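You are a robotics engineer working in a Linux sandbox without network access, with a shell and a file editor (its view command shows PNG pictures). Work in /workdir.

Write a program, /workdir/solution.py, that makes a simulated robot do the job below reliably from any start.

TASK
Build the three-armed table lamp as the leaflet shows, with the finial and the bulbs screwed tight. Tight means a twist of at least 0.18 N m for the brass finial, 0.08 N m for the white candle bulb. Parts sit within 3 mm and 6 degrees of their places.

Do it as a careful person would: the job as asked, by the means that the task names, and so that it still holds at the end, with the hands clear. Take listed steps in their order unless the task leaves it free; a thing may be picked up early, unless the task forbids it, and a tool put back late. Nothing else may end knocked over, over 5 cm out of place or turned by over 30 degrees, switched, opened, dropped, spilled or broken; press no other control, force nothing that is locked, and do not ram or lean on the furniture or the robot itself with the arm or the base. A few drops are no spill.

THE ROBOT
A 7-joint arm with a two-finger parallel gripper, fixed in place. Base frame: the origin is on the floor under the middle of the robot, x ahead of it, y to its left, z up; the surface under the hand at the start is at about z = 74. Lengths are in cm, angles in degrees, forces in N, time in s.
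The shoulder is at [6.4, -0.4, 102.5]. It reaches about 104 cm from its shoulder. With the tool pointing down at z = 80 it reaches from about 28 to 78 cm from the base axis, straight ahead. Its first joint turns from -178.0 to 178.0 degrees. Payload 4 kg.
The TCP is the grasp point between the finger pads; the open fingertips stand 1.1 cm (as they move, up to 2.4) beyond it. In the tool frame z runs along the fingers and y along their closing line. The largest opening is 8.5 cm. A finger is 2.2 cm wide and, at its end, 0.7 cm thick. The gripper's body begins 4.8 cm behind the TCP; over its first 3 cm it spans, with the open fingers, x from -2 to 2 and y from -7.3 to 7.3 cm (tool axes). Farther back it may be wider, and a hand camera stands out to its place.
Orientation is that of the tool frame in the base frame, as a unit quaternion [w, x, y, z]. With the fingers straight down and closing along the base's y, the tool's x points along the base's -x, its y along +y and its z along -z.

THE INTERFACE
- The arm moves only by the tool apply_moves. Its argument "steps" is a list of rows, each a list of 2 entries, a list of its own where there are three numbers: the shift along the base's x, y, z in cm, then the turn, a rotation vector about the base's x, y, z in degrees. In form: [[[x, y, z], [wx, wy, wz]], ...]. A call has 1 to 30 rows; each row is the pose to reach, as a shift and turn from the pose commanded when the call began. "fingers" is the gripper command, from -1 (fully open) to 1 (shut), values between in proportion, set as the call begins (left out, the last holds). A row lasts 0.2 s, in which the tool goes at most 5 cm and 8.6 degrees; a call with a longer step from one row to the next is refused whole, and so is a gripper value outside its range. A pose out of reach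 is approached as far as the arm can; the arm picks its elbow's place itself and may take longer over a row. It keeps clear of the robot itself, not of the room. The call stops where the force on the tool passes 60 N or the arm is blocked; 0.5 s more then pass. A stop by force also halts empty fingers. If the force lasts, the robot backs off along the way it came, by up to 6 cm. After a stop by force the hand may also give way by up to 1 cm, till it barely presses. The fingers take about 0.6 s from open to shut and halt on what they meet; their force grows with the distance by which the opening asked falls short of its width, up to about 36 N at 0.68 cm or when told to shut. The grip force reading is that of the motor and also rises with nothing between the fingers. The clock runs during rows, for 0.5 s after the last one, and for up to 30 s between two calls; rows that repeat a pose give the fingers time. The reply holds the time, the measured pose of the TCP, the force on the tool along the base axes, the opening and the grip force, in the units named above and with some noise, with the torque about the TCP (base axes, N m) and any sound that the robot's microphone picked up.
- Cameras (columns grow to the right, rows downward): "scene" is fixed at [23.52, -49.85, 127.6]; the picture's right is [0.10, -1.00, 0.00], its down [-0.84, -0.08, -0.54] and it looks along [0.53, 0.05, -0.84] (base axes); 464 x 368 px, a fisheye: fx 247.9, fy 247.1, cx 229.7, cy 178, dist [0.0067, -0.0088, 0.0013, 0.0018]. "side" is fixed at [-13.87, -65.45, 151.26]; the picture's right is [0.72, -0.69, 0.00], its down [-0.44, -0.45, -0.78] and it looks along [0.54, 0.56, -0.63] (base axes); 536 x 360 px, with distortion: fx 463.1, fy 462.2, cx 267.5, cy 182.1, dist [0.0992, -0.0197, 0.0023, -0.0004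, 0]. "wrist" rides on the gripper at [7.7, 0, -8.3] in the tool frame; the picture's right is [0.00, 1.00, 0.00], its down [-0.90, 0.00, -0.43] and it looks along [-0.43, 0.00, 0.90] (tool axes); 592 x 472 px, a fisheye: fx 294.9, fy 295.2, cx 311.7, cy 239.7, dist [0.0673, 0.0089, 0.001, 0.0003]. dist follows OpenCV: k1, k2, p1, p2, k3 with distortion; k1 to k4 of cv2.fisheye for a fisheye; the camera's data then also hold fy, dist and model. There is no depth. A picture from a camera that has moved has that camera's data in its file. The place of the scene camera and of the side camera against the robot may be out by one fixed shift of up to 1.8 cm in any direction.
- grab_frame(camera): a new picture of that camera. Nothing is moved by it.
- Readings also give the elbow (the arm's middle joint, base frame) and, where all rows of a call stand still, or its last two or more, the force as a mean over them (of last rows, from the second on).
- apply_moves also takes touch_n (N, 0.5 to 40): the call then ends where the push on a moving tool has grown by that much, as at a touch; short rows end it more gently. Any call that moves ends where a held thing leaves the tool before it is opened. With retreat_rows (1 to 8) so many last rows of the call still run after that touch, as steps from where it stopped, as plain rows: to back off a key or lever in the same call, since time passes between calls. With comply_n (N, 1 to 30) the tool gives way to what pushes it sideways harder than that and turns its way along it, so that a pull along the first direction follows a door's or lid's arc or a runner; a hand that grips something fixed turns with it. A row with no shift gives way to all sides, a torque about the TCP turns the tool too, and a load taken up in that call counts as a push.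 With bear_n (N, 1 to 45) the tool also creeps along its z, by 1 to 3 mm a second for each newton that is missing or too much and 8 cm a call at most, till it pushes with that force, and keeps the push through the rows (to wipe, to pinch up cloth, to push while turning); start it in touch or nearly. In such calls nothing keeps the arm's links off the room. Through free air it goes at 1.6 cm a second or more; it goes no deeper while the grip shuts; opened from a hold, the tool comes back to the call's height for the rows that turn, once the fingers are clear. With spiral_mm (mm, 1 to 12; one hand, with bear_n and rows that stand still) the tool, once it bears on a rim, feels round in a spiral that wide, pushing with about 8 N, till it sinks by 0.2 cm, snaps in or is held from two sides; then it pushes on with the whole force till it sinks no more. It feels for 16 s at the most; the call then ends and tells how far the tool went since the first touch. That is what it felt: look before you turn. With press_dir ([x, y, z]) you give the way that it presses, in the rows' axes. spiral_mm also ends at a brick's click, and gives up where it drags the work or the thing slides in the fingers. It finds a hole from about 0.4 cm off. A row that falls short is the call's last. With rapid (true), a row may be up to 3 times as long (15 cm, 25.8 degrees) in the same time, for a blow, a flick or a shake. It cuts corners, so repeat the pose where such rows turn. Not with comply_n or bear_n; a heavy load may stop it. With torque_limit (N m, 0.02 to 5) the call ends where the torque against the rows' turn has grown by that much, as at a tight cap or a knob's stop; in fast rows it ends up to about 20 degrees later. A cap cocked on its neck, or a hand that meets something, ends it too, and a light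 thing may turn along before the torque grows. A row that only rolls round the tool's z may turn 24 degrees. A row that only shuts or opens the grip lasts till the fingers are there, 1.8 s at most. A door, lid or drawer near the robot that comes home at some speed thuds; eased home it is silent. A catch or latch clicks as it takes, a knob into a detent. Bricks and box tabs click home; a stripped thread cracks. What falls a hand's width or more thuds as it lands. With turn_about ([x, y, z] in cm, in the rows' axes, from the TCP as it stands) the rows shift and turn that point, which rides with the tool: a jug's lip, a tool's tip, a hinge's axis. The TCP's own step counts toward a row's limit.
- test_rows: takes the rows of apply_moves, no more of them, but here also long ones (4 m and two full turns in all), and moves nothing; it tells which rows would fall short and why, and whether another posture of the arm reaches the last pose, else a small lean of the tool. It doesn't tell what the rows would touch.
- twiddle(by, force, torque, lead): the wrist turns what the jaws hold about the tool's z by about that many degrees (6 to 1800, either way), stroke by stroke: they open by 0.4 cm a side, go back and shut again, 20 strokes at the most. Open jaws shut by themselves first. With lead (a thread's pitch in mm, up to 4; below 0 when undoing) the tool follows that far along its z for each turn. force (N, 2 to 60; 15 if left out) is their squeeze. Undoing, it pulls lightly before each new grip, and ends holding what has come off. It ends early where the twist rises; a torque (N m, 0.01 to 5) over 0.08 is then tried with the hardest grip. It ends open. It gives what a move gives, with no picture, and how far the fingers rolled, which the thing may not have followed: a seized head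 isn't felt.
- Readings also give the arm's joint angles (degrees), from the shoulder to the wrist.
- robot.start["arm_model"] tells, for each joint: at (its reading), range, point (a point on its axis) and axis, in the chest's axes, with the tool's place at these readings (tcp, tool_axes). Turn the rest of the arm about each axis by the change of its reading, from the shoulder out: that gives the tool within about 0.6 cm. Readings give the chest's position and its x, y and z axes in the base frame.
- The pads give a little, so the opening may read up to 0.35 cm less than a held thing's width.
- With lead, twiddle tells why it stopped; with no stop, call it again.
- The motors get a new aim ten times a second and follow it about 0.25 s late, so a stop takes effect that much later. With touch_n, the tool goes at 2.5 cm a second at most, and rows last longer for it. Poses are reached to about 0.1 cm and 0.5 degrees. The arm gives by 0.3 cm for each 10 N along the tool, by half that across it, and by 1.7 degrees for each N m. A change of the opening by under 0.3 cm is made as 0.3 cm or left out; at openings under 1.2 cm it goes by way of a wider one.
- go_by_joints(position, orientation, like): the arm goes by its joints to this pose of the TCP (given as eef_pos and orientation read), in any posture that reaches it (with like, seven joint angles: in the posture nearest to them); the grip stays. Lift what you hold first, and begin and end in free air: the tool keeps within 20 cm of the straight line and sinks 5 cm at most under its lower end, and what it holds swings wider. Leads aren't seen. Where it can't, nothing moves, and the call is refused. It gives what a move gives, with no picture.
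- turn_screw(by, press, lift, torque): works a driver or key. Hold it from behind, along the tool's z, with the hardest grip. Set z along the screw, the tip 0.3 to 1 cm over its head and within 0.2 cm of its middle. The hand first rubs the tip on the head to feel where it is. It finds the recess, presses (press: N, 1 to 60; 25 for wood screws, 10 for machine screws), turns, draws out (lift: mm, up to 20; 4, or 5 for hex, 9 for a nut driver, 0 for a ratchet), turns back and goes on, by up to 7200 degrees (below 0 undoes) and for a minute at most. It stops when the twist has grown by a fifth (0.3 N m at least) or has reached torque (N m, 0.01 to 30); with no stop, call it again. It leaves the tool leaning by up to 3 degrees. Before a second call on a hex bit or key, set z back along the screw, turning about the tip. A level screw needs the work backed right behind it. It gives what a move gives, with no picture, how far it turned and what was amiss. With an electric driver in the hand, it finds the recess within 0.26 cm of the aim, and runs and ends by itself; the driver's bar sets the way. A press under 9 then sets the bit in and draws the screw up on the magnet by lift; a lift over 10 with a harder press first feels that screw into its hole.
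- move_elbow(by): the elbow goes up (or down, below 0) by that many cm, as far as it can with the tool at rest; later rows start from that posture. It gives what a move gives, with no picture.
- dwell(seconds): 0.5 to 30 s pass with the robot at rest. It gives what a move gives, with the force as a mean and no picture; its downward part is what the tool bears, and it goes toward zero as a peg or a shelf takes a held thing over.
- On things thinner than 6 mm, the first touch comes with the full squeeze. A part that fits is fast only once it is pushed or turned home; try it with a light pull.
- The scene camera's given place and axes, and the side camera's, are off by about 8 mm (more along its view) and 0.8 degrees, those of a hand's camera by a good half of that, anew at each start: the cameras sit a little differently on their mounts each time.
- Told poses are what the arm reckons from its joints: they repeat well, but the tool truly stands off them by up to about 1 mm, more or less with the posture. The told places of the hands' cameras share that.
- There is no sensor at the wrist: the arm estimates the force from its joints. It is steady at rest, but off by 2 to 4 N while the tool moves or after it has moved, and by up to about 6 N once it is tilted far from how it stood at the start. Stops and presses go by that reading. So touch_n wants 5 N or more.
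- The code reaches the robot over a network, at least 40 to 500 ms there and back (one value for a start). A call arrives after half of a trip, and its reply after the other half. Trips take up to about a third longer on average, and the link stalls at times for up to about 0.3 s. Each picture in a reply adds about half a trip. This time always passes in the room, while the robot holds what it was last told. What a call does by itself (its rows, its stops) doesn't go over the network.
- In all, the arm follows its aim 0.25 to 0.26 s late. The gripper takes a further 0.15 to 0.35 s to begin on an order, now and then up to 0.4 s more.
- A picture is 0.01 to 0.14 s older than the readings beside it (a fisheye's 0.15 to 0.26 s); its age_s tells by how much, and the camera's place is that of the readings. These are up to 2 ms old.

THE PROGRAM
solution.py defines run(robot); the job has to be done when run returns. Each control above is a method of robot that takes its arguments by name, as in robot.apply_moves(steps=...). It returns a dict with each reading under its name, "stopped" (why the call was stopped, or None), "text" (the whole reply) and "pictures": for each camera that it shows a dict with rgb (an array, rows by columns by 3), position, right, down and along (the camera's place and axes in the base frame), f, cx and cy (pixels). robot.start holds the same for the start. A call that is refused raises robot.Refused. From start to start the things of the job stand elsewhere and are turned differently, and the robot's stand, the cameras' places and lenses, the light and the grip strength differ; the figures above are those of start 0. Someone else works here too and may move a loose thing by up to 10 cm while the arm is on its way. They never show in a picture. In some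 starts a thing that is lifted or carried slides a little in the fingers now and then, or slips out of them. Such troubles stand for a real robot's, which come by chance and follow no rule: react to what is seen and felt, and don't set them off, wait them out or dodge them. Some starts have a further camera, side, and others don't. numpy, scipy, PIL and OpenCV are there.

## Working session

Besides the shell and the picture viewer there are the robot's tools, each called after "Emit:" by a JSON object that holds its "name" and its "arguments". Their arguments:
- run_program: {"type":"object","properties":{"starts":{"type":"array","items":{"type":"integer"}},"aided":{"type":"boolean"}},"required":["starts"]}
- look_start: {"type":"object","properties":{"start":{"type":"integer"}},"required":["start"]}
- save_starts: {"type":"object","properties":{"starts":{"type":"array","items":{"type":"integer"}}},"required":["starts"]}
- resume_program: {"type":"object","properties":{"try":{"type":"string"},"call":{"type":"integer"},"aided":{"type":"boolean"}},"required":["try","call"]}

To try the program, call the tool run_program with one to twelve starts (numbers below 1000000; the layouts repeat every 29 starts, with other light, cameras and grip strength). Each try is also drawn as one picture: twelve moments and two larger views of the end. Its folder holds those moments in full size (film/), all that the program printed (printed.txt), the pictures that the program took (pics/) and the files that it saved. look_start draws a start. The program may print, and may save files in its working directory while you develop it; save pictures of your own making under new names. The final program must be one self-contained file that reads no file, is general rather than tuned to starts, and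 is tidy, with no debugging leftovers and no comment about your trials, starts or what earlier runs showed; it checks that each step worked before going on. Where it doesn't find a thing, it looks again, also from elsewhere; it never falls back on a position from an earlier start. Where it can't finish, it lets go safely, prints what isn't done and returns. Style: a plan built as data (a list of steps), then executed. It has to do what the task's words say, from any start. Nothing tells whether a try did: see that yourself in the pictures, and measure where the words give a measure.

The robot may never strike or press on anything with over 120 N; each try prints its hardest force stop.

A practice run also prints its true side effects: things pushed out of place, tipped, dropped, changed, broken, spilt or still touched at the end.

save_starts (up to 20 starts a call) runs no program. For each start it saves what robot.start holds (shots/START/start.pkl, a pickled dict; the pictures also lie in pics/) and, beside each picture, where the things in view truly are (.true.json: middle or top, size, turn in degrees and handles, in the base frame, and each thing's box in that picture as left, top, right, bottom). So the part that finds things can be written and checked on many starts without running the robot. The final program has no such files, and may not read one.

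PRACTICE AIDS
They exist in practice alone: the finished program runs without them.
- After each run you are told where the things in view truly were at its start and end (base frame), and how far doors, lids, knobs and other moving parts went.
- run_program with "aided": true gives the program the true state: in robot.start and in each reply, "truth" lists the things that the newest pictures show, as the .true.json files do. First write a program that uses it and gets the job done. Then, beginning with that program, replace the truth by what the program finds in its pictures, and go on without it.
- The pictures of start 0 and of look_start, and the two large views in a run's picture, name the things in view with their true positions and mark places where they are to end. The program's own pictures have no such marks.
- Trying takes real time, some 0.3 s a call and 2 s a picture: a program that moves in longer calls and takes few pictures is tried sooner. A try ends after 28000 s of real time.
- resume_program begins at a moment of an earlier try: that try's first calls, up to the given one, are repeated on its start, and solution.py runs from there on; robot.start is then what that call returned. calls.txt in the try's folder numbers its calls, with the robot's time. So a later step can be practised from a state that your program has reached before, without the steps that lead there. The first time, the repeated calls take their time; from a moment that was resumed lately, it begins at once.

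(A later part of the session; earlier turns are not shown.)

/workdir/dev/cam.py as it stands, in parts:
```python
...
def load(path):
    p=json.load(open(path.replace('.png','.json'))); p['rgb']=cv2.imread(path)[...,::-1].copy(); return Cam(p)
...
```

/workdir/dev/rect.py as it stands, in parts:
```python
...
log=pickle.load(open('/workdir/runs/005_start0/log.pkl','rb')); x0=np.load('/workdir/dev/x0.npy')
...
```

```bash
cd /workdir && ls && ls src dev runs && cat src/10_geometry.py src/20_shapes.py
```

```text
dev
pics
runs
shots
solution.py
src
start0
v
dev:
ba.py
base0.py
cam.py
exp2.py
exp_base.py
fitshape.py
rect.py
x0.npy

runs:
003_start4
004_start0
005_start0
006_start0
007_start0
008_start0
009_start0
010_start0
011_start0
011_start1
011_start10
011_start11
011_start2
011_start3
011_start4
011_start5
011_start6
011_start7
011_start8
011_start9

src:
10_geometry.py
20_shapes.py
40_arm.py
import functools
import itertools

import cv2
import numpy as np
from scipy.spatial import ConvexHull
from scipy.spatial.transform import Rotation

EX, EY, EZ = np.eye(3)


# ---------------------------------------------------------------- geometry

def unit(v):
    v = np.asarray(v, float)
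    return v / np.maximum(np.linalg.norm(v, axis=-1, keepdims=True), 1e-12)


def turn(axis, degrees):
    return Rotation.from_rotvec(unit(axis) * np.radians(degrees)).as_matrix()


def rotvec(matrix):
    return np.degrees(Rotation.from_matrix(matrix).as_rotvec())


def angle_between(a, b):
    return float(np.degrees(np.arccos(np.clip(unit(a) @ unit(b), -1, 1))))


def bearing(v):
    return float(np.degrees(np.arctan2(v[1], v[0])))


def wrap(degrees):
    return (degrees + 180) % 360 - 180


class Pose:
    """A place and a rotation; `a @ b` chains two of them."""

    def __init__(self, p=(0, 0, 0), R=np.eye(3)):
        self.p, self.R = np.array(p, float), np.array(R, float)

    def __matmul__(self, other):
        return Pose(self.p + self.R @ other.p, self.R @ other.R)

    @property
    def axis(self):
        return self.R[:, 2]

    def inverse(self):
        return Pose(-self.p @ self.R, self.R.T)

    def out(self, points):
        return np.asarray(points, float) @ self.R.T + self.p

    def into(self, points):
        return (np.asarray(points, float) - self.p) @ self.R

    def shifted(self, by):
        return Pose(self.p + by, self.R)

    def nudged(self, twist):
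        """Shifted by twist[:3] and turned about its own origin by twist[3:] (radians)."""
        return Pose(self.p + twist[:3], Rotation.from_rotvec(twist[3:]).as_matrix() @ self.R)


class Lathe:
    """A solid of revolution about z. The outline is a closed, counter-clockwise list of (r, z)."""

    def __init__(self, outline, paint=None, at=(0, 0, 0)):
        self.a = np.array(outline, float)
        self.b = np.roll(self.a, -1, 0)
        self.normal = unit((self.b - self.a) @ [[0, -1], [1, 0]])
        self.paint, self.at = paint, np.array(at, float)

    def _spin(self, rz, angles):
        r, z = np.broadcast_to(rz, (len(angles), 2)).T
        return np.stack([r * np.cos(angles), r * np.sin(angles), z], 1)

    def edges(self, eye, step):
        """Points on the outline and the sharp rims as seen from `eye`, with tangents and normals."""
        eye = eye - self.at
        rho, phi = max(np.hypot(eye[0], eye[1]), 1e-6), np.arctan2(eye[1], eye[0])
        rows = [np.zeros((0, 9))]
        for a, b, n, m in zip(self.a, self.b, self.normal, np.roll(self.normal, 1, 0)):
            grazing = n[0] * a[0] - n[1] * (eye[2] - a[1])
            if max(a[0], b[0]) > 0 and abs(grazing) < n[0] * rho:
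                count = int(np.ceil(np.linalg.norm(b - a) / step))
                rz = np.tile(a + np.outer((np.arange(count) + .5) / count, b - a), (2, 1))
                angles = phi + np.repeat([-1, 1], count) * np.arccos(grazing / (n[0] * rho))
                rows.append(np.hstack([self._spin(v, angles) for v in (rz, unit(b - a), n)]))
            if a[0] > 0 and m[0] * n[1] - m[1] * n[0] > 0:
                angles = np.linspace(0, 2 * np.pi, max(6, int(2 * np.pi * a[0] / step)), endpoint=False)
                facing = [f[0] * (rho * np.cos(angles) - a[0]) + f[1] * (eye[2] - a[1]) > 0 for f in (m, n)]
                angles = phi + angles[facing[0] | facing[1] if m @ n < .5 else facing[0] ^ facing[1]]
                rows.append(np.hstack([self._spin(a, angles), self._spin((1, 0), angles + np.pi / 2),
                                       self._spin(unit(m + n), angles)]))
        rows = np.vstack(rows)
        return rows[:, :3] + self.at, rows[:, 3:6], rows[:, 6:]

    def skin(self, step):
        points = []
        for a, b in zip(self.a, self.b):
            for rz in np.linspace(a, b, int(np.ceil(np.linalg.norm(b - a) / step)), endpoint=False):
                if max(a[0], b[0]) > 0:
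                    count = int(np.ceil(2 * np.pi * rz[0] / step + 1e-6))
                    points.append(self._spin(rz, np.arange(count) * 2 * np.pi / count))
        return np.vstack(points) + self.at

    def hides(self, eye, points):
        """Whether the straight line from `eye` to each point passes through the surface."""
        o, d = eye - self.at, (points - eye)[:, None, :]
        (r0, z0), (r1, z1) = self.a.T, self.b.T
        flat = abs(z1 - z0) < 1e-6
        slope = (r1 - r0) / np.where(flat, 1, z1 - z0)
        u, v = r0 + slope * (o[2] - z0), slope * d[..., 2]
        qa = d[..., 0] ** 2 + d[..., 1] ** 2 - v * v
        qb = d[..., 0] * o[0] + d[..., 1] * o[1] - u * v
        with np.errstate(invalid='ignore', divide='ignore'):
            t = (z0 - o[2]) / d[..., 2]
            r = np.hypot(o[0] + t * d[..., 0], o[1] + t * d[..., 1])
            hit = flat & (t > 0) & (t < 1) & ((r - r0) * (r - r1) < 0)
            root = np.sqrt(qb * qb - qa * (o[0] ** 2 + o[1] ** 2 - u * u))
            for t in ((-qb - root) / qa, (-qb + root) / qa):
                z = o[2] + t * d[..., 2]
                hit |= ~flat & (t > 0) & (t < 1) & ((z - z0) * (z - z1) < 0)
        return hit.any(1)

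    def distance(self, points):
        """Distance to the surface, negative inside."""
        q = points - self.at
        rz = np.stack([np.hypot(q[:, 0], q[:, 1]), q[:, 2]], 1)[:, None, :] - self.a
        side = self.b - self.a
        along = np.clip((rz * side).sum(2) / (side * side).sum(1), 0, 1)
        gap = np.linalg.norm(rz - along[..., None] * side, axis=2)[:, self.a[:, 0] + self.b[:, 0] > 0].min(1)
        level = (rz[..., 1] > 0) != (rz[..., 1] > side[:, 1])
        outward = (side[:, 0] * rz[..., 1] - side[:, 1] * rz[..., 0]) * side[:, 1] > 0
        return np.where((level & outward).sum(1) % 2, -gap, gap)


class Box:
    """A block with the same methods as Lathe."""

    def __init__(self, centre, size, paint=None, R=np.eye(3)):
        self.pose, self.half, self.paint = Pose(centre, R), np.array(size) / 2, paint

    def edges(self, eye, step):
        eye, rows = self.pose.into(eye), [np.zeros((0, 9))]
        for i, s, t in itertools.product(range(3), (-1, 1), (-1, 1)):
            along, m, n = np.roll(np.eye(3), -i, 0) * [[1], [s], [t]]
            corner = (m + n) * self.half
            if max(m @ (eye - corner), n @ (eye - corner)) > 0:
                count = int(np.ceil(2 * self.half[i] / step))
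                line = corner + np.outer((2 * np.arange(count) + 1) / count - 1, along * self.half)
                rows.append(np.hstack([line, np.tile([*along, *unit(m + n)], (count, 1))]))
        rows = np.vstack(rows)
        return self.pose.out(rows[:, :3]), rows[:, 3:6] @ self.pose.R.T, rows[:, 6:] @ self.pose.R.T

    def skin(self, step):
        ticks = [np.linspace(-1, 1, int(np.ceil(2 * h / step)) + 1) for h in self.half]
        grid = np.array(list(itertools.product(*ticks)))
        return self.pose.out(grid[abs(grid).max(1) == 1] * self.half)

    def hides(self, eye, points):
        o = self.pose.into(eye)
        d = self.pose.into(points) - o + 1e-12
        t0, t1 = (-self.half - o) / d, (self.half - o) / d
        return np.maximum(np.minimum(t0, t1).max(1), 0) < np.minimum(np.maximum(t0, t1).min(1), 1)

    def distance(self, points):
        q = abs(self.pose.into(points)) - self.half


class Shape:
    """A rigid set of solids. Only the painted ones are looked for in pictures."""

    def __init__(self, *solids, step=.6):
        self.solids = solids
        self.skin = np.vstack([s.skin(step) for s in solids])
        self.low, self.high = self.skin.min(0), self.skin.max(0)
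        self.middle = (self.low + self.high) / 2
        self.radius = np.linalg.norm(self.skin - self.middle, axis=1).max()


class Body:
    """A shape at a pose in the base frame."""

    def __init__(self, kind, pose, shape=None):
        self.kind, self.pose, self.shape = kind, pose, shape or SHAPES[kind]

    @property
    def middle(self):
        return self.pose.out(self.shape.middle)

    @property
    def skin(self):
        return self.pose.out(self.shape.skin)

    def edges(self, eye, step):
        found = [s.edges(self.pose.into(eye), step) for s in self.shape.solids if s.paint]
        points, tangents, normals = (np.vstack(column) for column in zip(*found))
        return self.pose.out(points), tangents @ self.pose.R.T, normals @ self.pose.R.T

    def hides(self, eye, points):
        hidden = np.zeros(len(points), bool)
        near = np.linalg.norm(np.cross(unit(points - eye), self.middle - eye), axis=1) < self.shape.radius
        if near.any():
            eye, points = self.pose.into(eye), self.pose.into(points[near])
            hidden[near] = np.any([s.hides(eye, points) for s in self.shape.solids], 0)
        return hidden

    def gap(self, points, limit):
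        """The least distance from the points to the body, or `limit` if that is less."""
        q = self.pose.into(points)
        q = q[((q > self.shape.low - limit) & (q < self.shape.high + limit)).all(1)]
        return min([limit] + [s.distance(q).min() for s in self.shape.solids]) if len(q) else limit


# ---------------------------------------------------------------- the things (cm, each from its foot)

TABLE = 74.0
SOCKETS = [turn(EZ, a) @ EX * 7.8 for a in (0, 120, 240)]
RACK_HOLES = [EY * 7.23 * k for k in (-1, 0, 1)]
LEAFLET_LEAN = turn(EY, 30)


def bar(a, b, width, thickness, across=EX):
    """A box from point a to point b that is `width` wide in the direction `across`."""
    a, b = np.array(a, float), np.array(b, float)
    frame = np.stack([across, np.cross(unit(b - a), across), unit(b - a)], 1)
    return Box((a + b) / 2, (width, thickness, np.linalg.norm(b - a) + .8 * thickness), R=frame)


def tube(inner, outer, bottom, top, paint=None, at=(0, 0, 0)):
    return Lathe([(inner, bottom), (outer, bottom), (outer, top), (inner, top)], paint, at)


def lamp_shape():
    solids = [Lathe([(0, .75), (6.58, .75), (6.58, .98), (1.2, 2), (0, 2)], 'white'),
              Lathe([(0, 2), (1.2, 2), (2.05, 3.9), (1.6, 5.55), (0, 5.55)]),
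              Lathe([(0, 5.55), (.35, 5.55), (.35, 14.05), (.12, 14.38), (0, 14.38)], 'brass')]
    for at in SOCKETS:
        solids += [tube(0, .93, 6.5, 10.7, 'black', at),
                   Lathe([(0, 5.3), (.5, 5.3), (1.4, 6), (1.05, 6.48), (0, 6.48)], None, at),
                   bar(at * .25 + EZ * 4.5, at * .95 + EZ * 4.5, .8, 1.3, np.cross(EZ, unit(at)))]
    return Shape(*solids)


SHAPES = {
    'base': lamp_shape(),
    'baluster': Shape(Lathe([(.42, 0), (1.27, 0), (1.08, .9), (1.92, 2.45), (1.9, 3.05), (.99, 5.5),
                             (1.19, 6.4), (.42, 6.4)], 'blue')),
    'collar': Shape(tube(.41, 1.57, 0, 1.2, 'brass'), step=.4),
    'finial': Shape(Lathe([(0, 0), (1.16, 0), (1.16, 1.4), (1.37, 2.8), (.75, 3.7), (.08, 4.28), (0, 4.28)],
                          'brass'), step=.4),
    'cup': Shape(Lathe([(1.01, 0), (1.5, 0), (2.82, .55), (2.87, 1.44), (2.53, 1.44), (2.48, .65), (1.01, .55)],
                       'brass')),
    'sleeve': Shape(tube(1.01, 1.34, 0, 3.88, 'white'), step=.4),
    'bulb': Shape(Lathe([(0, 1.9), (.62, 1.9), (1.65, 4.1), (1.71, 5.05), (1.37, 6.65), (.73, 8), (.15, 8.72),
                         (0, 8.72)], 'white'),
                  Lathe([(0, 0), (.38, 0), (.6, .35), (.6, 1.9), (0, 1.9)], 'steel')),
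    'shade': Shape(Lathe([(2.15, 0), (2.41, 0), (2.42, 1.2), (2.93, 4.5), (2.63, 8.15), (2.9, 9.8), (2.61, 9.8),
                          (2.36, 8.15), (2.66, 4.5), (2.15, 1.2)], 'pink'), step=.8),
    'rack': Shape(Box(EZ * 1.03, (5, 21.05, 2.06), 'wood'),
                  *[tube(0, .71, 2.06, 2.07, 'black', at) for at in RACK_HOLES], step=1),
    'leaflet': Shape(Box(LEAFLET_LEAN @ (.1, 0, 15), (.2, 42, 30), 'white', LEAFLET_LEAN),
                     Box((9.5, 0, .2), (18, 42, .4)), step=2),
}


def fingertip(width):
    """How far the fingertips stand beyond the TCP at this opening."""
    return np.sqrt(5.75 ** 2 - (width / 2 - .57) ** 2) - 3.3


@functools.lru_cache(maxsize=None)
def finger_shape(width):
    gap, tip = width / 2, fingertip(width)
    swing = np.arctan2(tip + 3.3, gap - .57) - np.radians(57.3)
    solids = []
    for side in (-1, 1):
        inner, outer = (0, side * (gap + .75), tip - 4.45), (0, side * (gap + 2.55), tip - 5.1)
        crank = (0, side * (3.06 + 3.18 * np.cos(swing)), 3.18 * np.sin(swing) - 8.35)
        solids += [Box((0, side * (gap + .37), tip - 1.875), (2.2, .74, 3.75)),
                   bar((0, side * (gap + .55), tip - 1.4), (0, side * (gap + 1.1), tip - 3.8), 1.6, .9),
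                   bar(inner, outer, 2.8, 1.3), bar(outer, crank, 2.8, 1.2),
                   bar((0, side * 1.32, -7.75), inner, 3.9, 1.2)]
    return Shape(*solids, Box((0, 0, -8.3), (6.4, 5, 4.1)))


WRIST_SHAPE = Shape(Lathe([(0, -37), (6, -37), (6, -26), (4.4, -22), (4.4, -9.6), (2.6, -7.2), (0, -7.2)]),
                    Box((6.2, 0, -14.3), (6, 10, 5.6)), Box((-4.9, 0, -11), (3, 5.4, 5.8)),
                    Box((8.3, 0, -9.6), (3.3, 3.3, 3.3), R=turn(EY, -25.5)), step=1.1)
```

```bash
cd /workdir && cat src/40_arm.py dev/cam.py dev/exp2.py; nproc; free -g
```

```text
# ---------------------------------------------------------------- the arm

class Setback(Exception):
    """A step went wrong in a way that a new look and a new try may mend."""


def about_y(degrees):
    c, s = np.cos(np.radians(degrees)), np.sin(np.radians(degrees))
    return np.array([[c, 0, s], [0, 1, 0], [-s, 0, c]])


def about_z(degrees):
    c, s = np.cos(np.radians(degrees)), np.sin(np.radians(degrees))
    return np.array([[c, -s, 0], [s, c, 0], [0, 0, 1]])


def euler_zyz(R, sign):
    """Angles a, b, c with R = about_z(a) about_y(b) about_z(c), where b has the given sign."""
    return np.degrees([np.arctan2(sign * R[1, 2], sign * R[0, 2]), sign * np.arccos(np.clip(R[2, 2], -1, 1)),
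                       np.arctan2(sign * R[2, 1], -sign * R[2, 0])])


def hand_down(heading):
    """Fingers straight down, with the camera's side of the hand toward `heading`."""
    return about_z(heading) @ np.diag([1., -1., -1.])


class Kinematics:
    """The arm as a ball shoulder, an elbow and a ball wrist."""
    LOW = np.array([-150, -110, -120, 17, -150, -112, -165])
    HIGH = np.array([150, 110, 120, 142, 150, 112, 165])

    def __init__(self, start):
        model = start['arm_model']
        point = np.array(model['point'])
        shoulder = np.array([*point[0, :2], point[1, 2]])
        self.shoulder = shoulder + start['chest position']
        self.upper, self.fore, self.hand = np.linalg.norm(
            np.diff([shoulder, point[3], point[5], model['tcp']], axis=0), axis=1)

    def forward(self, q):
        """The tool's pose, the wrist and the elbow."""
        R = about_z(q[0]) @ about_y(q[1]) @ about_z(-q[2])
        elbow = self.shoulder + R[:, 2] * self.upper
        R = R @ about_y(q[3])
        wrist = elbow + R[:, 2] * self.fore
        R = R @ about_z(-q[4]) @ about_y(q[5]) @ about_z(180 - q[6])
        return Pose(wrist + R[:, 2] * self.hand, R), wrist, elbow

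    def inverse(self, tool, swivel=0, bend=1):
        """Joint angles with the elbow swung aside by `swivel` and the wrist bent one way, or None."""
        reach = tool.p - tool.axis * self.hand - self.shoulder
        cosine = (reach @ reach - self.upper ** 2 - self.fore ** 2) / (2 * self.upper * self.fore)
        if abs(cosine) >= 1:
            return None
        elbow = np.arccos(cosine)
        lean = np.arctan2(np.hypot(*reach[:2]), reach[2]) - np.arctan2(
            self.fore * np.sin(elbow), self.upper + self.fore * cosine)
        R = about_z(bearing(reach)) @ about_y(np.degrees(lean))
        if swivel:
            R = turn(reach, swivel) @ R
        upper = min((euler_zyz(R, sign) for sign in (1, -1)), key=lambda angles: abs(angles[2]))
        wrist = euler_zyz((R @ about_y(np.degrees(elbow))).T @ tool.R @ about_z(180), bend)
        q = np.array([*upper * (1, 1, -1), np.degrees(elbow), *wrist * (-1, 1, -1)])
        return q if ((q > self.LOW) & (q < self.HIGH)).all() else None

    def strain(self, q):
        """How awkward a posture is: near joint limits, with the elbow aside or the wrist straight."""
        room = np.minimum(q - self.LOW, self.HIGH - q)
        return ((np.maximum(0, 1 - room / 20) ** 2).sum() + (q[2] / 50) ** 2 + .3 * (q[4] / 90) ** 2
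                + .3 * (q[6] / 90) ** 2 + 3 * max(0, 1 - abs(q[5]) / 22) ** 2 + .3 * (q[5] < 0))

    def postures(self, *tools):
        """Ways to pass through these nearby poses in one posture: rows of joint angles, the easiest first."""
        ways = []
        for swivel, bend in itertools.product((0, 25, -25), (1, -1)):
            way = list(itertools.takewhile(lambda q: q is not None, (self.inverse(t, swivel, bend) for t in tools)))
            if len(way) == len(tools) and np.ptp(way, axis=0).max() < 50:
                ways.append(np.array(way))
        return sorted(ways, key=lambda way: max(map(self.strain, way)))

    def raised(self, q, by):
        """A posture near q with the tool higher by this much, drawn in where the reach ends."""
        tool = self.forward(q)[0]
        inward = unit((self.shoulder - tool.p) * (1, 1, 0))
        for drawn in range(0, 30, 2):
            ways = [way[0] for way in self.postures(tool.shifted(EZ * by + inward * drawn))]
            if ways:
                return min(ways, key=lambda other: np.linalg.norm(other - q))
        return q


class Arm:
    """The robot's controls, with the commanded pose kept track of."""

    def __init__(self, robot):
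        self.robot, self.reading = robot, robot.start
        self.aim = self.tool

    @property
    def tool(self):
        return Pose(self.reading['eef_pos'], Rotation.from_quat(np.roll(self.reading['orientation'], -1)).as_matrix())

    @property
    def joints(self):
        return np.array(self.reading['joint angles'], float)

    @property
    def width(self):
        return float(self.reading['width'])

    def _arrived(self, target):
        return np.linalg.norm(self.tool.p - target.p) < .6 and np.linalg.norm(rotvec(self.tool.R @ target.R.T)) < 2

    def swing(self, target, joints):
        """Go by the joints through free air."""
        quaternion = np.roll(Rotation.from_matrix(target.R).as_quat(), 1)
        try:
            self.reading = self.robot.go_by_joints(position=target.p.tolist(), orientation=quaternion.tolist(),
                                                   like=[float(angle) for angle in joints])
        except self.robot.Refused as refusal:
            raise Setback(f'the arm refused a move ({refusal})') from None
        if self.reading['stopped'] or not self._arrived(target):
            self.aim = self.tool
            raise Setback(f'a move ended early ({self.reading["stopped"]})')
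        self.aim = target

    def line(self, target, step=2.5, turn_step=6, rest=0, **options):
        """Go straight to the target. Tells whether the tool got there without a stop."""
        shift, spin = target.p - self.aim.p, rotvec(target.R @ self.aim.R.T)
        count = int(np.clip(np.ceil(max(np.linalg.norm(shift) / step, np.linalg.norm(spin) / turn_step)), 1, 30 - rest))
        shares = np.minimum(np.arange(1, count + rest + 1) / count, 1)
        self.reading = self.robot.apply_moves(steps=[[(shift * s).tolist(), (spin * s).tolist()] for s in shares],
                                              **options)
        if not self.reading['stopped'] and self._arrived(target):
            self.aim = target
            return True
        share = np.clip((self.tool.p - self.aim.p) @ shift / max(shift @ shift, 1e-9), 0, 1)
        self.aim = self.aim.nudged(np.r_[shift, np.radians(spin)] * share)
        if not self._arrived(self.aim):
            self.aim = self.tool
        return False

    @staticmethod
    def opening(width):
        """The gripper command for an opening in cm."""
        return float(np.clip(1 - width / 4.25, -1, 1))

    def set_fingers(self, width):
        self.line(self.aim, fingers=self.opening(width))

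import numpy as np, cv2, json
class Cam:
    def __init__(s, p):
        s.pos=np.array(p['position'],float)
        R=np.array([p['right'],p['down'],p['along']],float)
        u,_,vt=np.linalg.svd(R); s.R=u@vt
        s.fx=p['f']; s.fy=p.get('fy',p['f']); s.cx=p['cx']; s.cy=p['cy']
        s.dist=np.array(p.get('dist',[0,0,0,0,0]),float); s.model=p.get('model','radial')
        s.rgb=p.get('rgb')
    def project(s,P):
        P=np.asarray(P,float); q=(P-s.pos)@s.R.T
        x,y,z=q[...,0],q[...,1],q[...,2]
        k=s.dist
        if s.model=='fisheye':
            r=np.hypot(x,y); t=np.arctan2(r,z); t2=t*t
            td=t*(1+t2*(k[0]+t2*(k[1]+t2*(k[2]+t2*k[3]))))
            f=td/np.maximum(r,1e-9); u,v=x*f,y*f
        else:
            a,b=x/z,y/z; r2=a*a+b*b; g=1+r2*(k[0]+r2*(k[1]+r2*k[4]))
            u=a*g+2*k[2]*a*b+k[3]*(r2+2*a*a); v=b*g+k[2]*(r2+2*b*b)+2*k[3]*a*b
        return np.stack([u*s.fx+s.cx,v*s.fy+s.cy],-1)
    def ray(s,uv):
        uv=np.asarray(uv,float); u=(uv[...,0]-s.cx)/s.fx; v=(uv[...,1]-s.cy)/s.fy; k=s.dist
        if s.model=='fisheye':
            td=np.hypot(u,v); t=td.copy()
            for _ in range(12):
                t2=t*t; t=td/(1+t2*(k[0]+t2*(k[1]+t2*(k[2]+t2*k[3]))))
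            f=np.sin(t)/np.maximum(td,1e-9); d=np.stack([u*f,v*f,np.cos(t)],-1)
        else:
            a,b=u.copy(),v.copy()
            for _ in range(12):
                r2=a*a+b*b; g=1+r2*(k[0]+r2*(k[1]+r2*k[4]))
                a,b=(u-2*k[2]*a*b-k[3]*(r2+2*a*a))/g,(v-k[2]*(r2+2*b*b)-2*k[3]*a*b)/g
            d=np.stack([a,b,np.ones_like(a)],-1); d/=np.linalg.norm(d,axis=-1,keepdims=True)
        return d@s.R
    def hit(s,uv,z):
        d=s.ray(uv); return s.pos+d*((z-s.pos[2])/d[...,2])[...,None]
def load(path):
    p=json.load(open(path.replace('.png','.json'))); p['rgb']=cv2.imread(path)[...,::-1].copy(); return Cam(p)
def tri(cams,uvs):
    A=np.zeros((3,3)); b=np.zeros(3)
    for c,uv in zip(cams,uvs):
        d=c.ray(uv); M=np.eye(3)-np.outer(d,d); A+=M; b+=M@c.pos
    return np.linalg.solve(A,b)
import pickle, builtins, time
_f=open('out.txt','w'); _t0=time.time()
def print(*a,**k): builtins.print(*a,**k,file=_f,flush=True)
class X:
    def __init__(s,robot): s.r=robot; s.a=Arm(robot); s.log=[]; s.k=Kinematics(START0)
    def snap(s,tag,cam='wrist'):
        o=s.r.grab_frame(camera=cam); s.log.append((tag,cam,{k:v for k,v in s.a.reading.items() if k not in('pictures',)},o['pictures'][cam])); pickle.dump(s.log,open('log.pkl','wb'))
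    def say(s,tag,name=None):
        o=s.a.reading
        known=('stopped','text','time_s','eef_pos','orientation','contact_force','ft_torque','width','grasp_force','joint angles','elbow',"joints allow a turn about the tool's z of",'chest position','chest axes','truth','pictures','mean force','arm_model')
        print(tag,o['time_s'],int(time.time()-_t0),o['eef_pos'],'F',o['contact_force'],'T',o['ft_torque'],'w',o['width'],'j',np.round(o['joint angles']).astype(int).tolist(),(o['stopped'] or '')[:150],{k:v for k,v in o.items() if k not in known and not k.startswith('stopped')} or '',end='')
        if name:
            for n in (name,'base'):
                ts=[t for t in o.get('truth',[]) if n in t['name']]
                if ts:
                    t=min(ts,key=lambda t:np.linalg.norm(np.array(t['centre'])-o['eef_pos'])); print(' |',t['centre'],t['yaw'],t['tilt'],end='')
        print()
    def go(s,T):
        q0=s.a.joints; q=min([w[0] for w in s.k.postures(T)],key=lambda q:s.k.strain(q)+abs(q-q0).max()/200)
        print('go',q0.round(),q.round(),[s.k.forward(v)[0].p.round(0).tolist() for v in np.linspace(q0,q,5)])
        try: s.a.swing(T,q)
        except Setback as e:
            print(e); m=(q0+q)/2; m=s.k.raised(m,max(0,T.p[2]-s.k.forward(m)[0].p[2])); s.a.swing(s.k.forward(m)[0],m); s.a.swing(T,q)
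    def up(s,d,**k): return s.a.line(s.a.aim.shifted(EZ*d),**k)
START0={'chest position':[0,0,102.49],'arm_model':{'point': [[6.0, 0.0, -12.84], [6.38, -0.38, 0.0], [11.13, 3.46, 20.14], [14.96, 8.19, 40.29], [27.67, 23.18, 33.32], [34.36, 30.58, 29.77], [34.35, 30.59, 13.03]],'tcp': [34.35, 30.58, -1.18]}}
2
               total        used        free      shared  buff/cache   available
Mem:               3           0           3           0           0           3
Swap:              0           0           0
```

```bash
cd /workdir && cat solution.py | tail -50; cat dev/fitshape.py; cat > dev/sheet.py <<'E'
import pickle,sys,numpy as np,cv2
def sheet(ims,cols,scale=1):
    ims=[cv2.resize(i,None,fx=scale,fy=scale,interpolation=cv2.INTER_AREA) if scale!=1 else i for i in ims]
    while len(ims)%cols: ims.append(np.zeros_like(ims[0]))
    return np.vstack([np.hstack(ims[i:i+cols]) for i in range(0,len(ims),cols)])
if __name__=='__main__':
    L=pickle.load(open(sys.argv[1]+'/log.pkl','rb'))
    cv2.imwrite('v/s.png',sheet([l[3]['rgb'][...,::-1] for l in L][:12],3,.8))
E
python3 dev/sheet.py runs/011_start4
```

```text
        share = np.clip((self.tool.p - self.aim.p) @ shift / max(shift @ shift, 1e-9), 0, 1)
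        self.aim = self.aim.nudged(np.r_[shift, np.radians(spin)] * share)
        if not self._arrived(self.aim):
            self.aim = self.tool
        return False

    @staticmethod
    def opening(width):
        """The gripper command for an opening in cm."""
        return float(np.clip(1 - width / 4.25, -1, 1))

    def set_fingers(self, width):
        self.line(self.aim, fingers=self.opening(width))

import pickle, builtins, time
_f=open('out.txt','w'); _t0=time.time()
def print(*a,**k): builtins.print(*a,**k,file=_f,flush=True)
class X:
    def __init__(s,robot): s.r=robot; s.a=Arm(robot); s.log=[]; s.k=Kinematics(START0)
    def snap(s,tag,cam='wrist'):
        o=s.r.grab_frame(camera=cam); s.log.append((tag,cam,{k:v for k,v in s.a.reading.items() if k not in('pictures',)},o['pictures'][cam])); pickle.dump(s.log,open('log.pkl','wb'))
    def say(s,tag,name=None):
        o=s.a.reading
        known=('stopped','text','time_s','eef_pos','orientation','contact_force','ft_torque','width','grasp_force','joint angles','elbow',"joints allow a turn about the tool's z of",'chest position','chest axes','truth','pictures','mean force','arm_model')
        print(tag,o['time_s'],int(time.time()-_t0),o['eef_pos'],'F',o['contact_force'],'T',o['ft_torque'],'w',o['width'],'j',np.round(o['joint angles']).astype(int).tolist(),(o['stopped'] or '')[:150],{k:v for k,v in o.items() if k not in known and not k.startswith('stopped')} or '',end='')
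        if name:
            for n in (name,'base'):
                ts=[t for t in o.get('truth',[]) if n in t['name']]
                if ts:
                    t=min(ts,key=lambda t:np.linalg.norm(np.array(t['centre'])-o['eef_pos'])); print(' |',t['centre'],t['yaw'],t['tilt'],end='')
        print()
    def go(s,T):
        q0=s.a.joints; q=min([w[0] for w in s.k.postures(T)],key=lambda q:s.k.strain(q)+abs(q-q0).max()/200)
        print('go',q0.round(),q.round(),[s.k.forward(v)[0].p.round(0).tolist() for v in np.linspace(q0,q,5)])
        try: s.a.swing(T,q)
        except Setback as e:
            print(e); m=(q0+q)/2; m=s.k.raised(m,max(0,T.p[2]-s.k.forward(m)[0].p[2])); s.a.swing(s.k.forward(m)[0],m); s.a.swing(T,q)
    def up(s,d,**k): return s.a.line(s.a.aim.shifted(EZ*d),**k)
START0={'chest position':[0,0,102.49],'arm_model':{'point': [[6.0, 0.0, -12.84], [6.38, -0.38, 0.0], [11.13, 3.46, 20.14], [14.96, 8.19, 40.29], [27.67, 23.18, 33.32], [34.36, 30.58, 29.77], [34.35, 30.59, 13.03]],'tcp': [34.35, 30.58, -1.18]}}
def run(robot):
    x=X(robot); a=x.a; k=x.k
    s=1 if a.joints[6]>0 else -1
    for side in (s,-s):
        for az in (70,45,20,-5,-30):
            az*=side; T=Pose(k.shoulder+about_z(az)@[55,0,3.5],hand_down(az+90*side)); x.go(T); x.snap('survey')
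    a.reading=robot.dwell(seconds=.5); x.snap('again')
    L=np.array([t for t in robot.start['truth'] if 'base' in t['name']][0]['centre']); az=bearing(L-k.shoulder)
    for h,tilt in ((0,35),(90*s,25)):
        R=about_z(az+h)@about_y(-tilt*(1 if h==0 else -1))@hand_down(0); c=L-R@[-.43,0,.9]*27; x.go(Pose(c-R@[7.7,0,-8.3],R)); x.snap('lamp')
    pickle.dump({k:v for k,v in robot.start.items()},open('start.pkl','wb'))
import sys; sys.path.insert(0,'/workdir/dev')
from rect import *
exec(open('/workdir/src/10_geometry.py').read())
def grads(c):
    if not hasattr(c,'g'):
        im=cv2.GaussianBlur(c.rgb.astype(np.float32),(0,0),.6)
        c.g=[cv2.Scharr(im,-1,1,0)/32,cv2.Scharr(im,-1,0,1)/32]
    return c.g
def measure(c,b,reach,step=.1):
    P,T,N=b.edges(c.pos,step); vis=~b.hides(c.pos,P+N*.02+unit(c.pos-P)*.05)
    P,T,N=P[vis],T[vis],N[vis]
    uv=c.project(P); t=unit(c.project(P+T*.01)-uv); n=t[:,::-1]*[1,-1]; n*=np.sign(((c.project(P+N*.01)-uv)*n).sum(1))[:,None]
    o=np.arange(-reach,reach+.01,.25); S=(uv[:,None]+o[:,None]*n[:,None]).astype(np.float32)
    gx,gy=[cv2.remap(g,S[...,0],S[...,1],cv2.INTER_CUBIC) for g in grads(c)]
    e=np.linalg.norm(gx*n[:,None,:1]+gy*n[:,None,1:],axis=2)
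    pk=(e[:,1:-1]>=e[:,2:])&(e[:,1:-1]>=e[:,:-2])
    sc=pk*e[:,1:-1]*np.exp(-.5*(o[1:-1]/reach*1.5)**2); k=sc.argmax(1)+1; i=np.arange(len(k))
    d=o[k]+.25*.5*(e[i,k-1]-e[i,k+1])/(e[i,k-1]-2*e[i,k]+e[i,k+1]-1e-6); ok=(sc.max(1)>4)
    return (uv+d[:,None]*n)[ok],n[ok],uv
from scipy.spatial import cKDTree
def fit(make,x,views,sig,name,its=(4,3,2,1.5,1.5),step=.1):
    x=np.r_[x,np.zeros(2*len(views))]; x0=x.copy(); sig=np.r_[sig,[.7]*2*len(views)]; k=len(x)-2*len(views)
    for reach in its:
        b=make(x); M=[]
        for j,v in enumerate(views):
            import copy; grads(C[v]); c=copy.copy(C[v]); c.cx+=x[k+2*j]; c.cy+=x[k+2*j+1]; M.append(measure(c,b,reach,step))
        def res(x):
            b=make(x); r=[(x-x0)/sig*.3]
            for j,(v,(m,n,_)) in enumerate(zip(views,M)):
                c=C[v]; P,T,N=b.edges(c.pos,step/2); uv=c.project(P); t=unit(c.project(P+T*.01)-uv); nn=t[:,::-1]*[1,-1]; nn*=np.sign(((c.project(P+N*.01)-uv)*nn).sum(1))[:,None]
                uv=uv+x[k+2*j:k+2*j+2]
                _,i=cKDTree(np.c_[uv,nn*4]).query(np.c_[m,n*4]); r.append(((m-uv[i])*nn[i]).sum(1))
            return np.concatenate(r)
        for _ in range(3):
            r=res(x); J=np.array([np.clip((res(x+d*1e-3)-r)/1e-3,-150,150) for d in np.eye(len(x))]).T
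            w=1/(1+(r/(reach*.25))**2); w[:len(x)]=1
            x=x-np.linalg.solve(J.T@(J*w[:,None]),J.T@(r*w))
    print(name,np.round(x[:k],2).tolist(),'shift',np.round(x[k:],1).tolist(),'med',np.median(abs(r)).round(2))
    ims=[]
    for v,(m,n,uv) in zip(views,M):
        lo=np.maximum(uv.min(0)-6,0).astype(int); hi=(uv.max(0)+7).astype(int); s=max(1,int(300/(hi-lo).max()+.5))
        im=cv2.resize(C[v].rgb[lo[1]:hi[1],lo[0]:hi[0],::-1],None,fx=s,fy=s,interpolation=cv2.INTER_CUBIC)
        for p in (uv-lo+.5)*s-.5: cv2.circle(im,tuple(np.round(p).astype(int)),0,(0,255,0),-1)
        ims.append(im)
    return x,row(ims)
class S0:
    def __init__(s,*so): s.solids=so; s.middle=np.zeros(3); s.radius=99
def stand(x,outl): return Body('',Pose([x[0],x[1],74]),S0(Lathe(outl,1)))
def lying(x,outl,h): 
    R=turn(EZ,x[3]*20)@turn(EY,x[4]*20); return Body('',Pose(x[:3]-R[:,2]*h,R),S0(Lathe(outl,1)))
if __name__=='__main__':
    ims=[]
    def go(*a,**k): x,im=fit(*a,**k); ims.append(im); return x
    go(lambda x:stand(x,[(x[2],0),(x[3],0),(x[3],x[4]),(x[2],x[4])]),[64.3,-44.2,1,1.32,3.9],[14,15,29,35],[.3]*5,'sleeve')
    go(lambda x:stand(x,[(x[2],0),(x[3],0),(x[3],x[4]),(x[2],x[4])]),[33.3,-19.7,1,1.32,3.9],[18,19,20,21,22,23],[.3]*5,'sleeve'); ims.pop()
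    go(lambda x:stand(x,[(x[2],0),(x[3],0),(x[3],x[4]),(x[2],x[4])]),[34.1,-11,.42,1.55,1.2],[21,22,23],[.3]*5,'collar'); ims.pop()
    go(lambda x:stand(x,[(x[2],0),(x[3],0),(x[7],x[4]),(x[5],x[4]),(x[5],x[6]),(x[2],x[6])]),[52.9,30.8,1,2.85,1.4,2.55,.4,2.9],[24,25,26],[.3]*8,'cup')
    go(lambda x:stand(x,[(x[2],0),(x[3],0),*x[4:14].reshape(-1,2),(x[2],x[13])]),[68.7,-28,.42,1.2,1.05,.75,1.8,2.2,1.8,3.1,1,5.4,1.15,6.4],[12,13,14,15,29],[.2]*14,'baluster')
    go(lambda x:stand(x,[(2.2,0),(x[3],0),*x[4:12].reshape(-1,2),(x[2],x[11]),(2.4,8)]),[72.3,29,2.65,2.4,2.4,1,2.9,4.4,2.65,8,2.9,9.8],[27,28],[.2]*12,'shade')
    go(lambda x:lying(x,[(0,0),(x[5],0),(x[5],x[6]),*x[7:15].reshape(-1,2),(0,x[14])],2.15),[33.7,-28.4,75.4,3,4.2,1.1,1.3,1.05,1.35,1.4,2.7,.8,3.6,.1,4.35],[18,19,20],[.2]*15,'finial')
    go(lambda x:lying(x,[(0,0),(x[5],0),(x[6],x[7]),(x[6],x[8]),*x[9:19].reshape(-1,2),(0,x[18])],5.2),[50.9,-52.5,75.6,-175/20,97/20,.35,.6,.3,2.3,1.55,4.2,1.7,5.2,1.5,6.7,.95,8.4,.2,9.6],[16,17,14,15,35],[.2]*19,'bulb')
    cv2.imwrite('/workdir/v/a.png',col([ims[2],row([ims[3],ims[4]]),ims[5]]))
```

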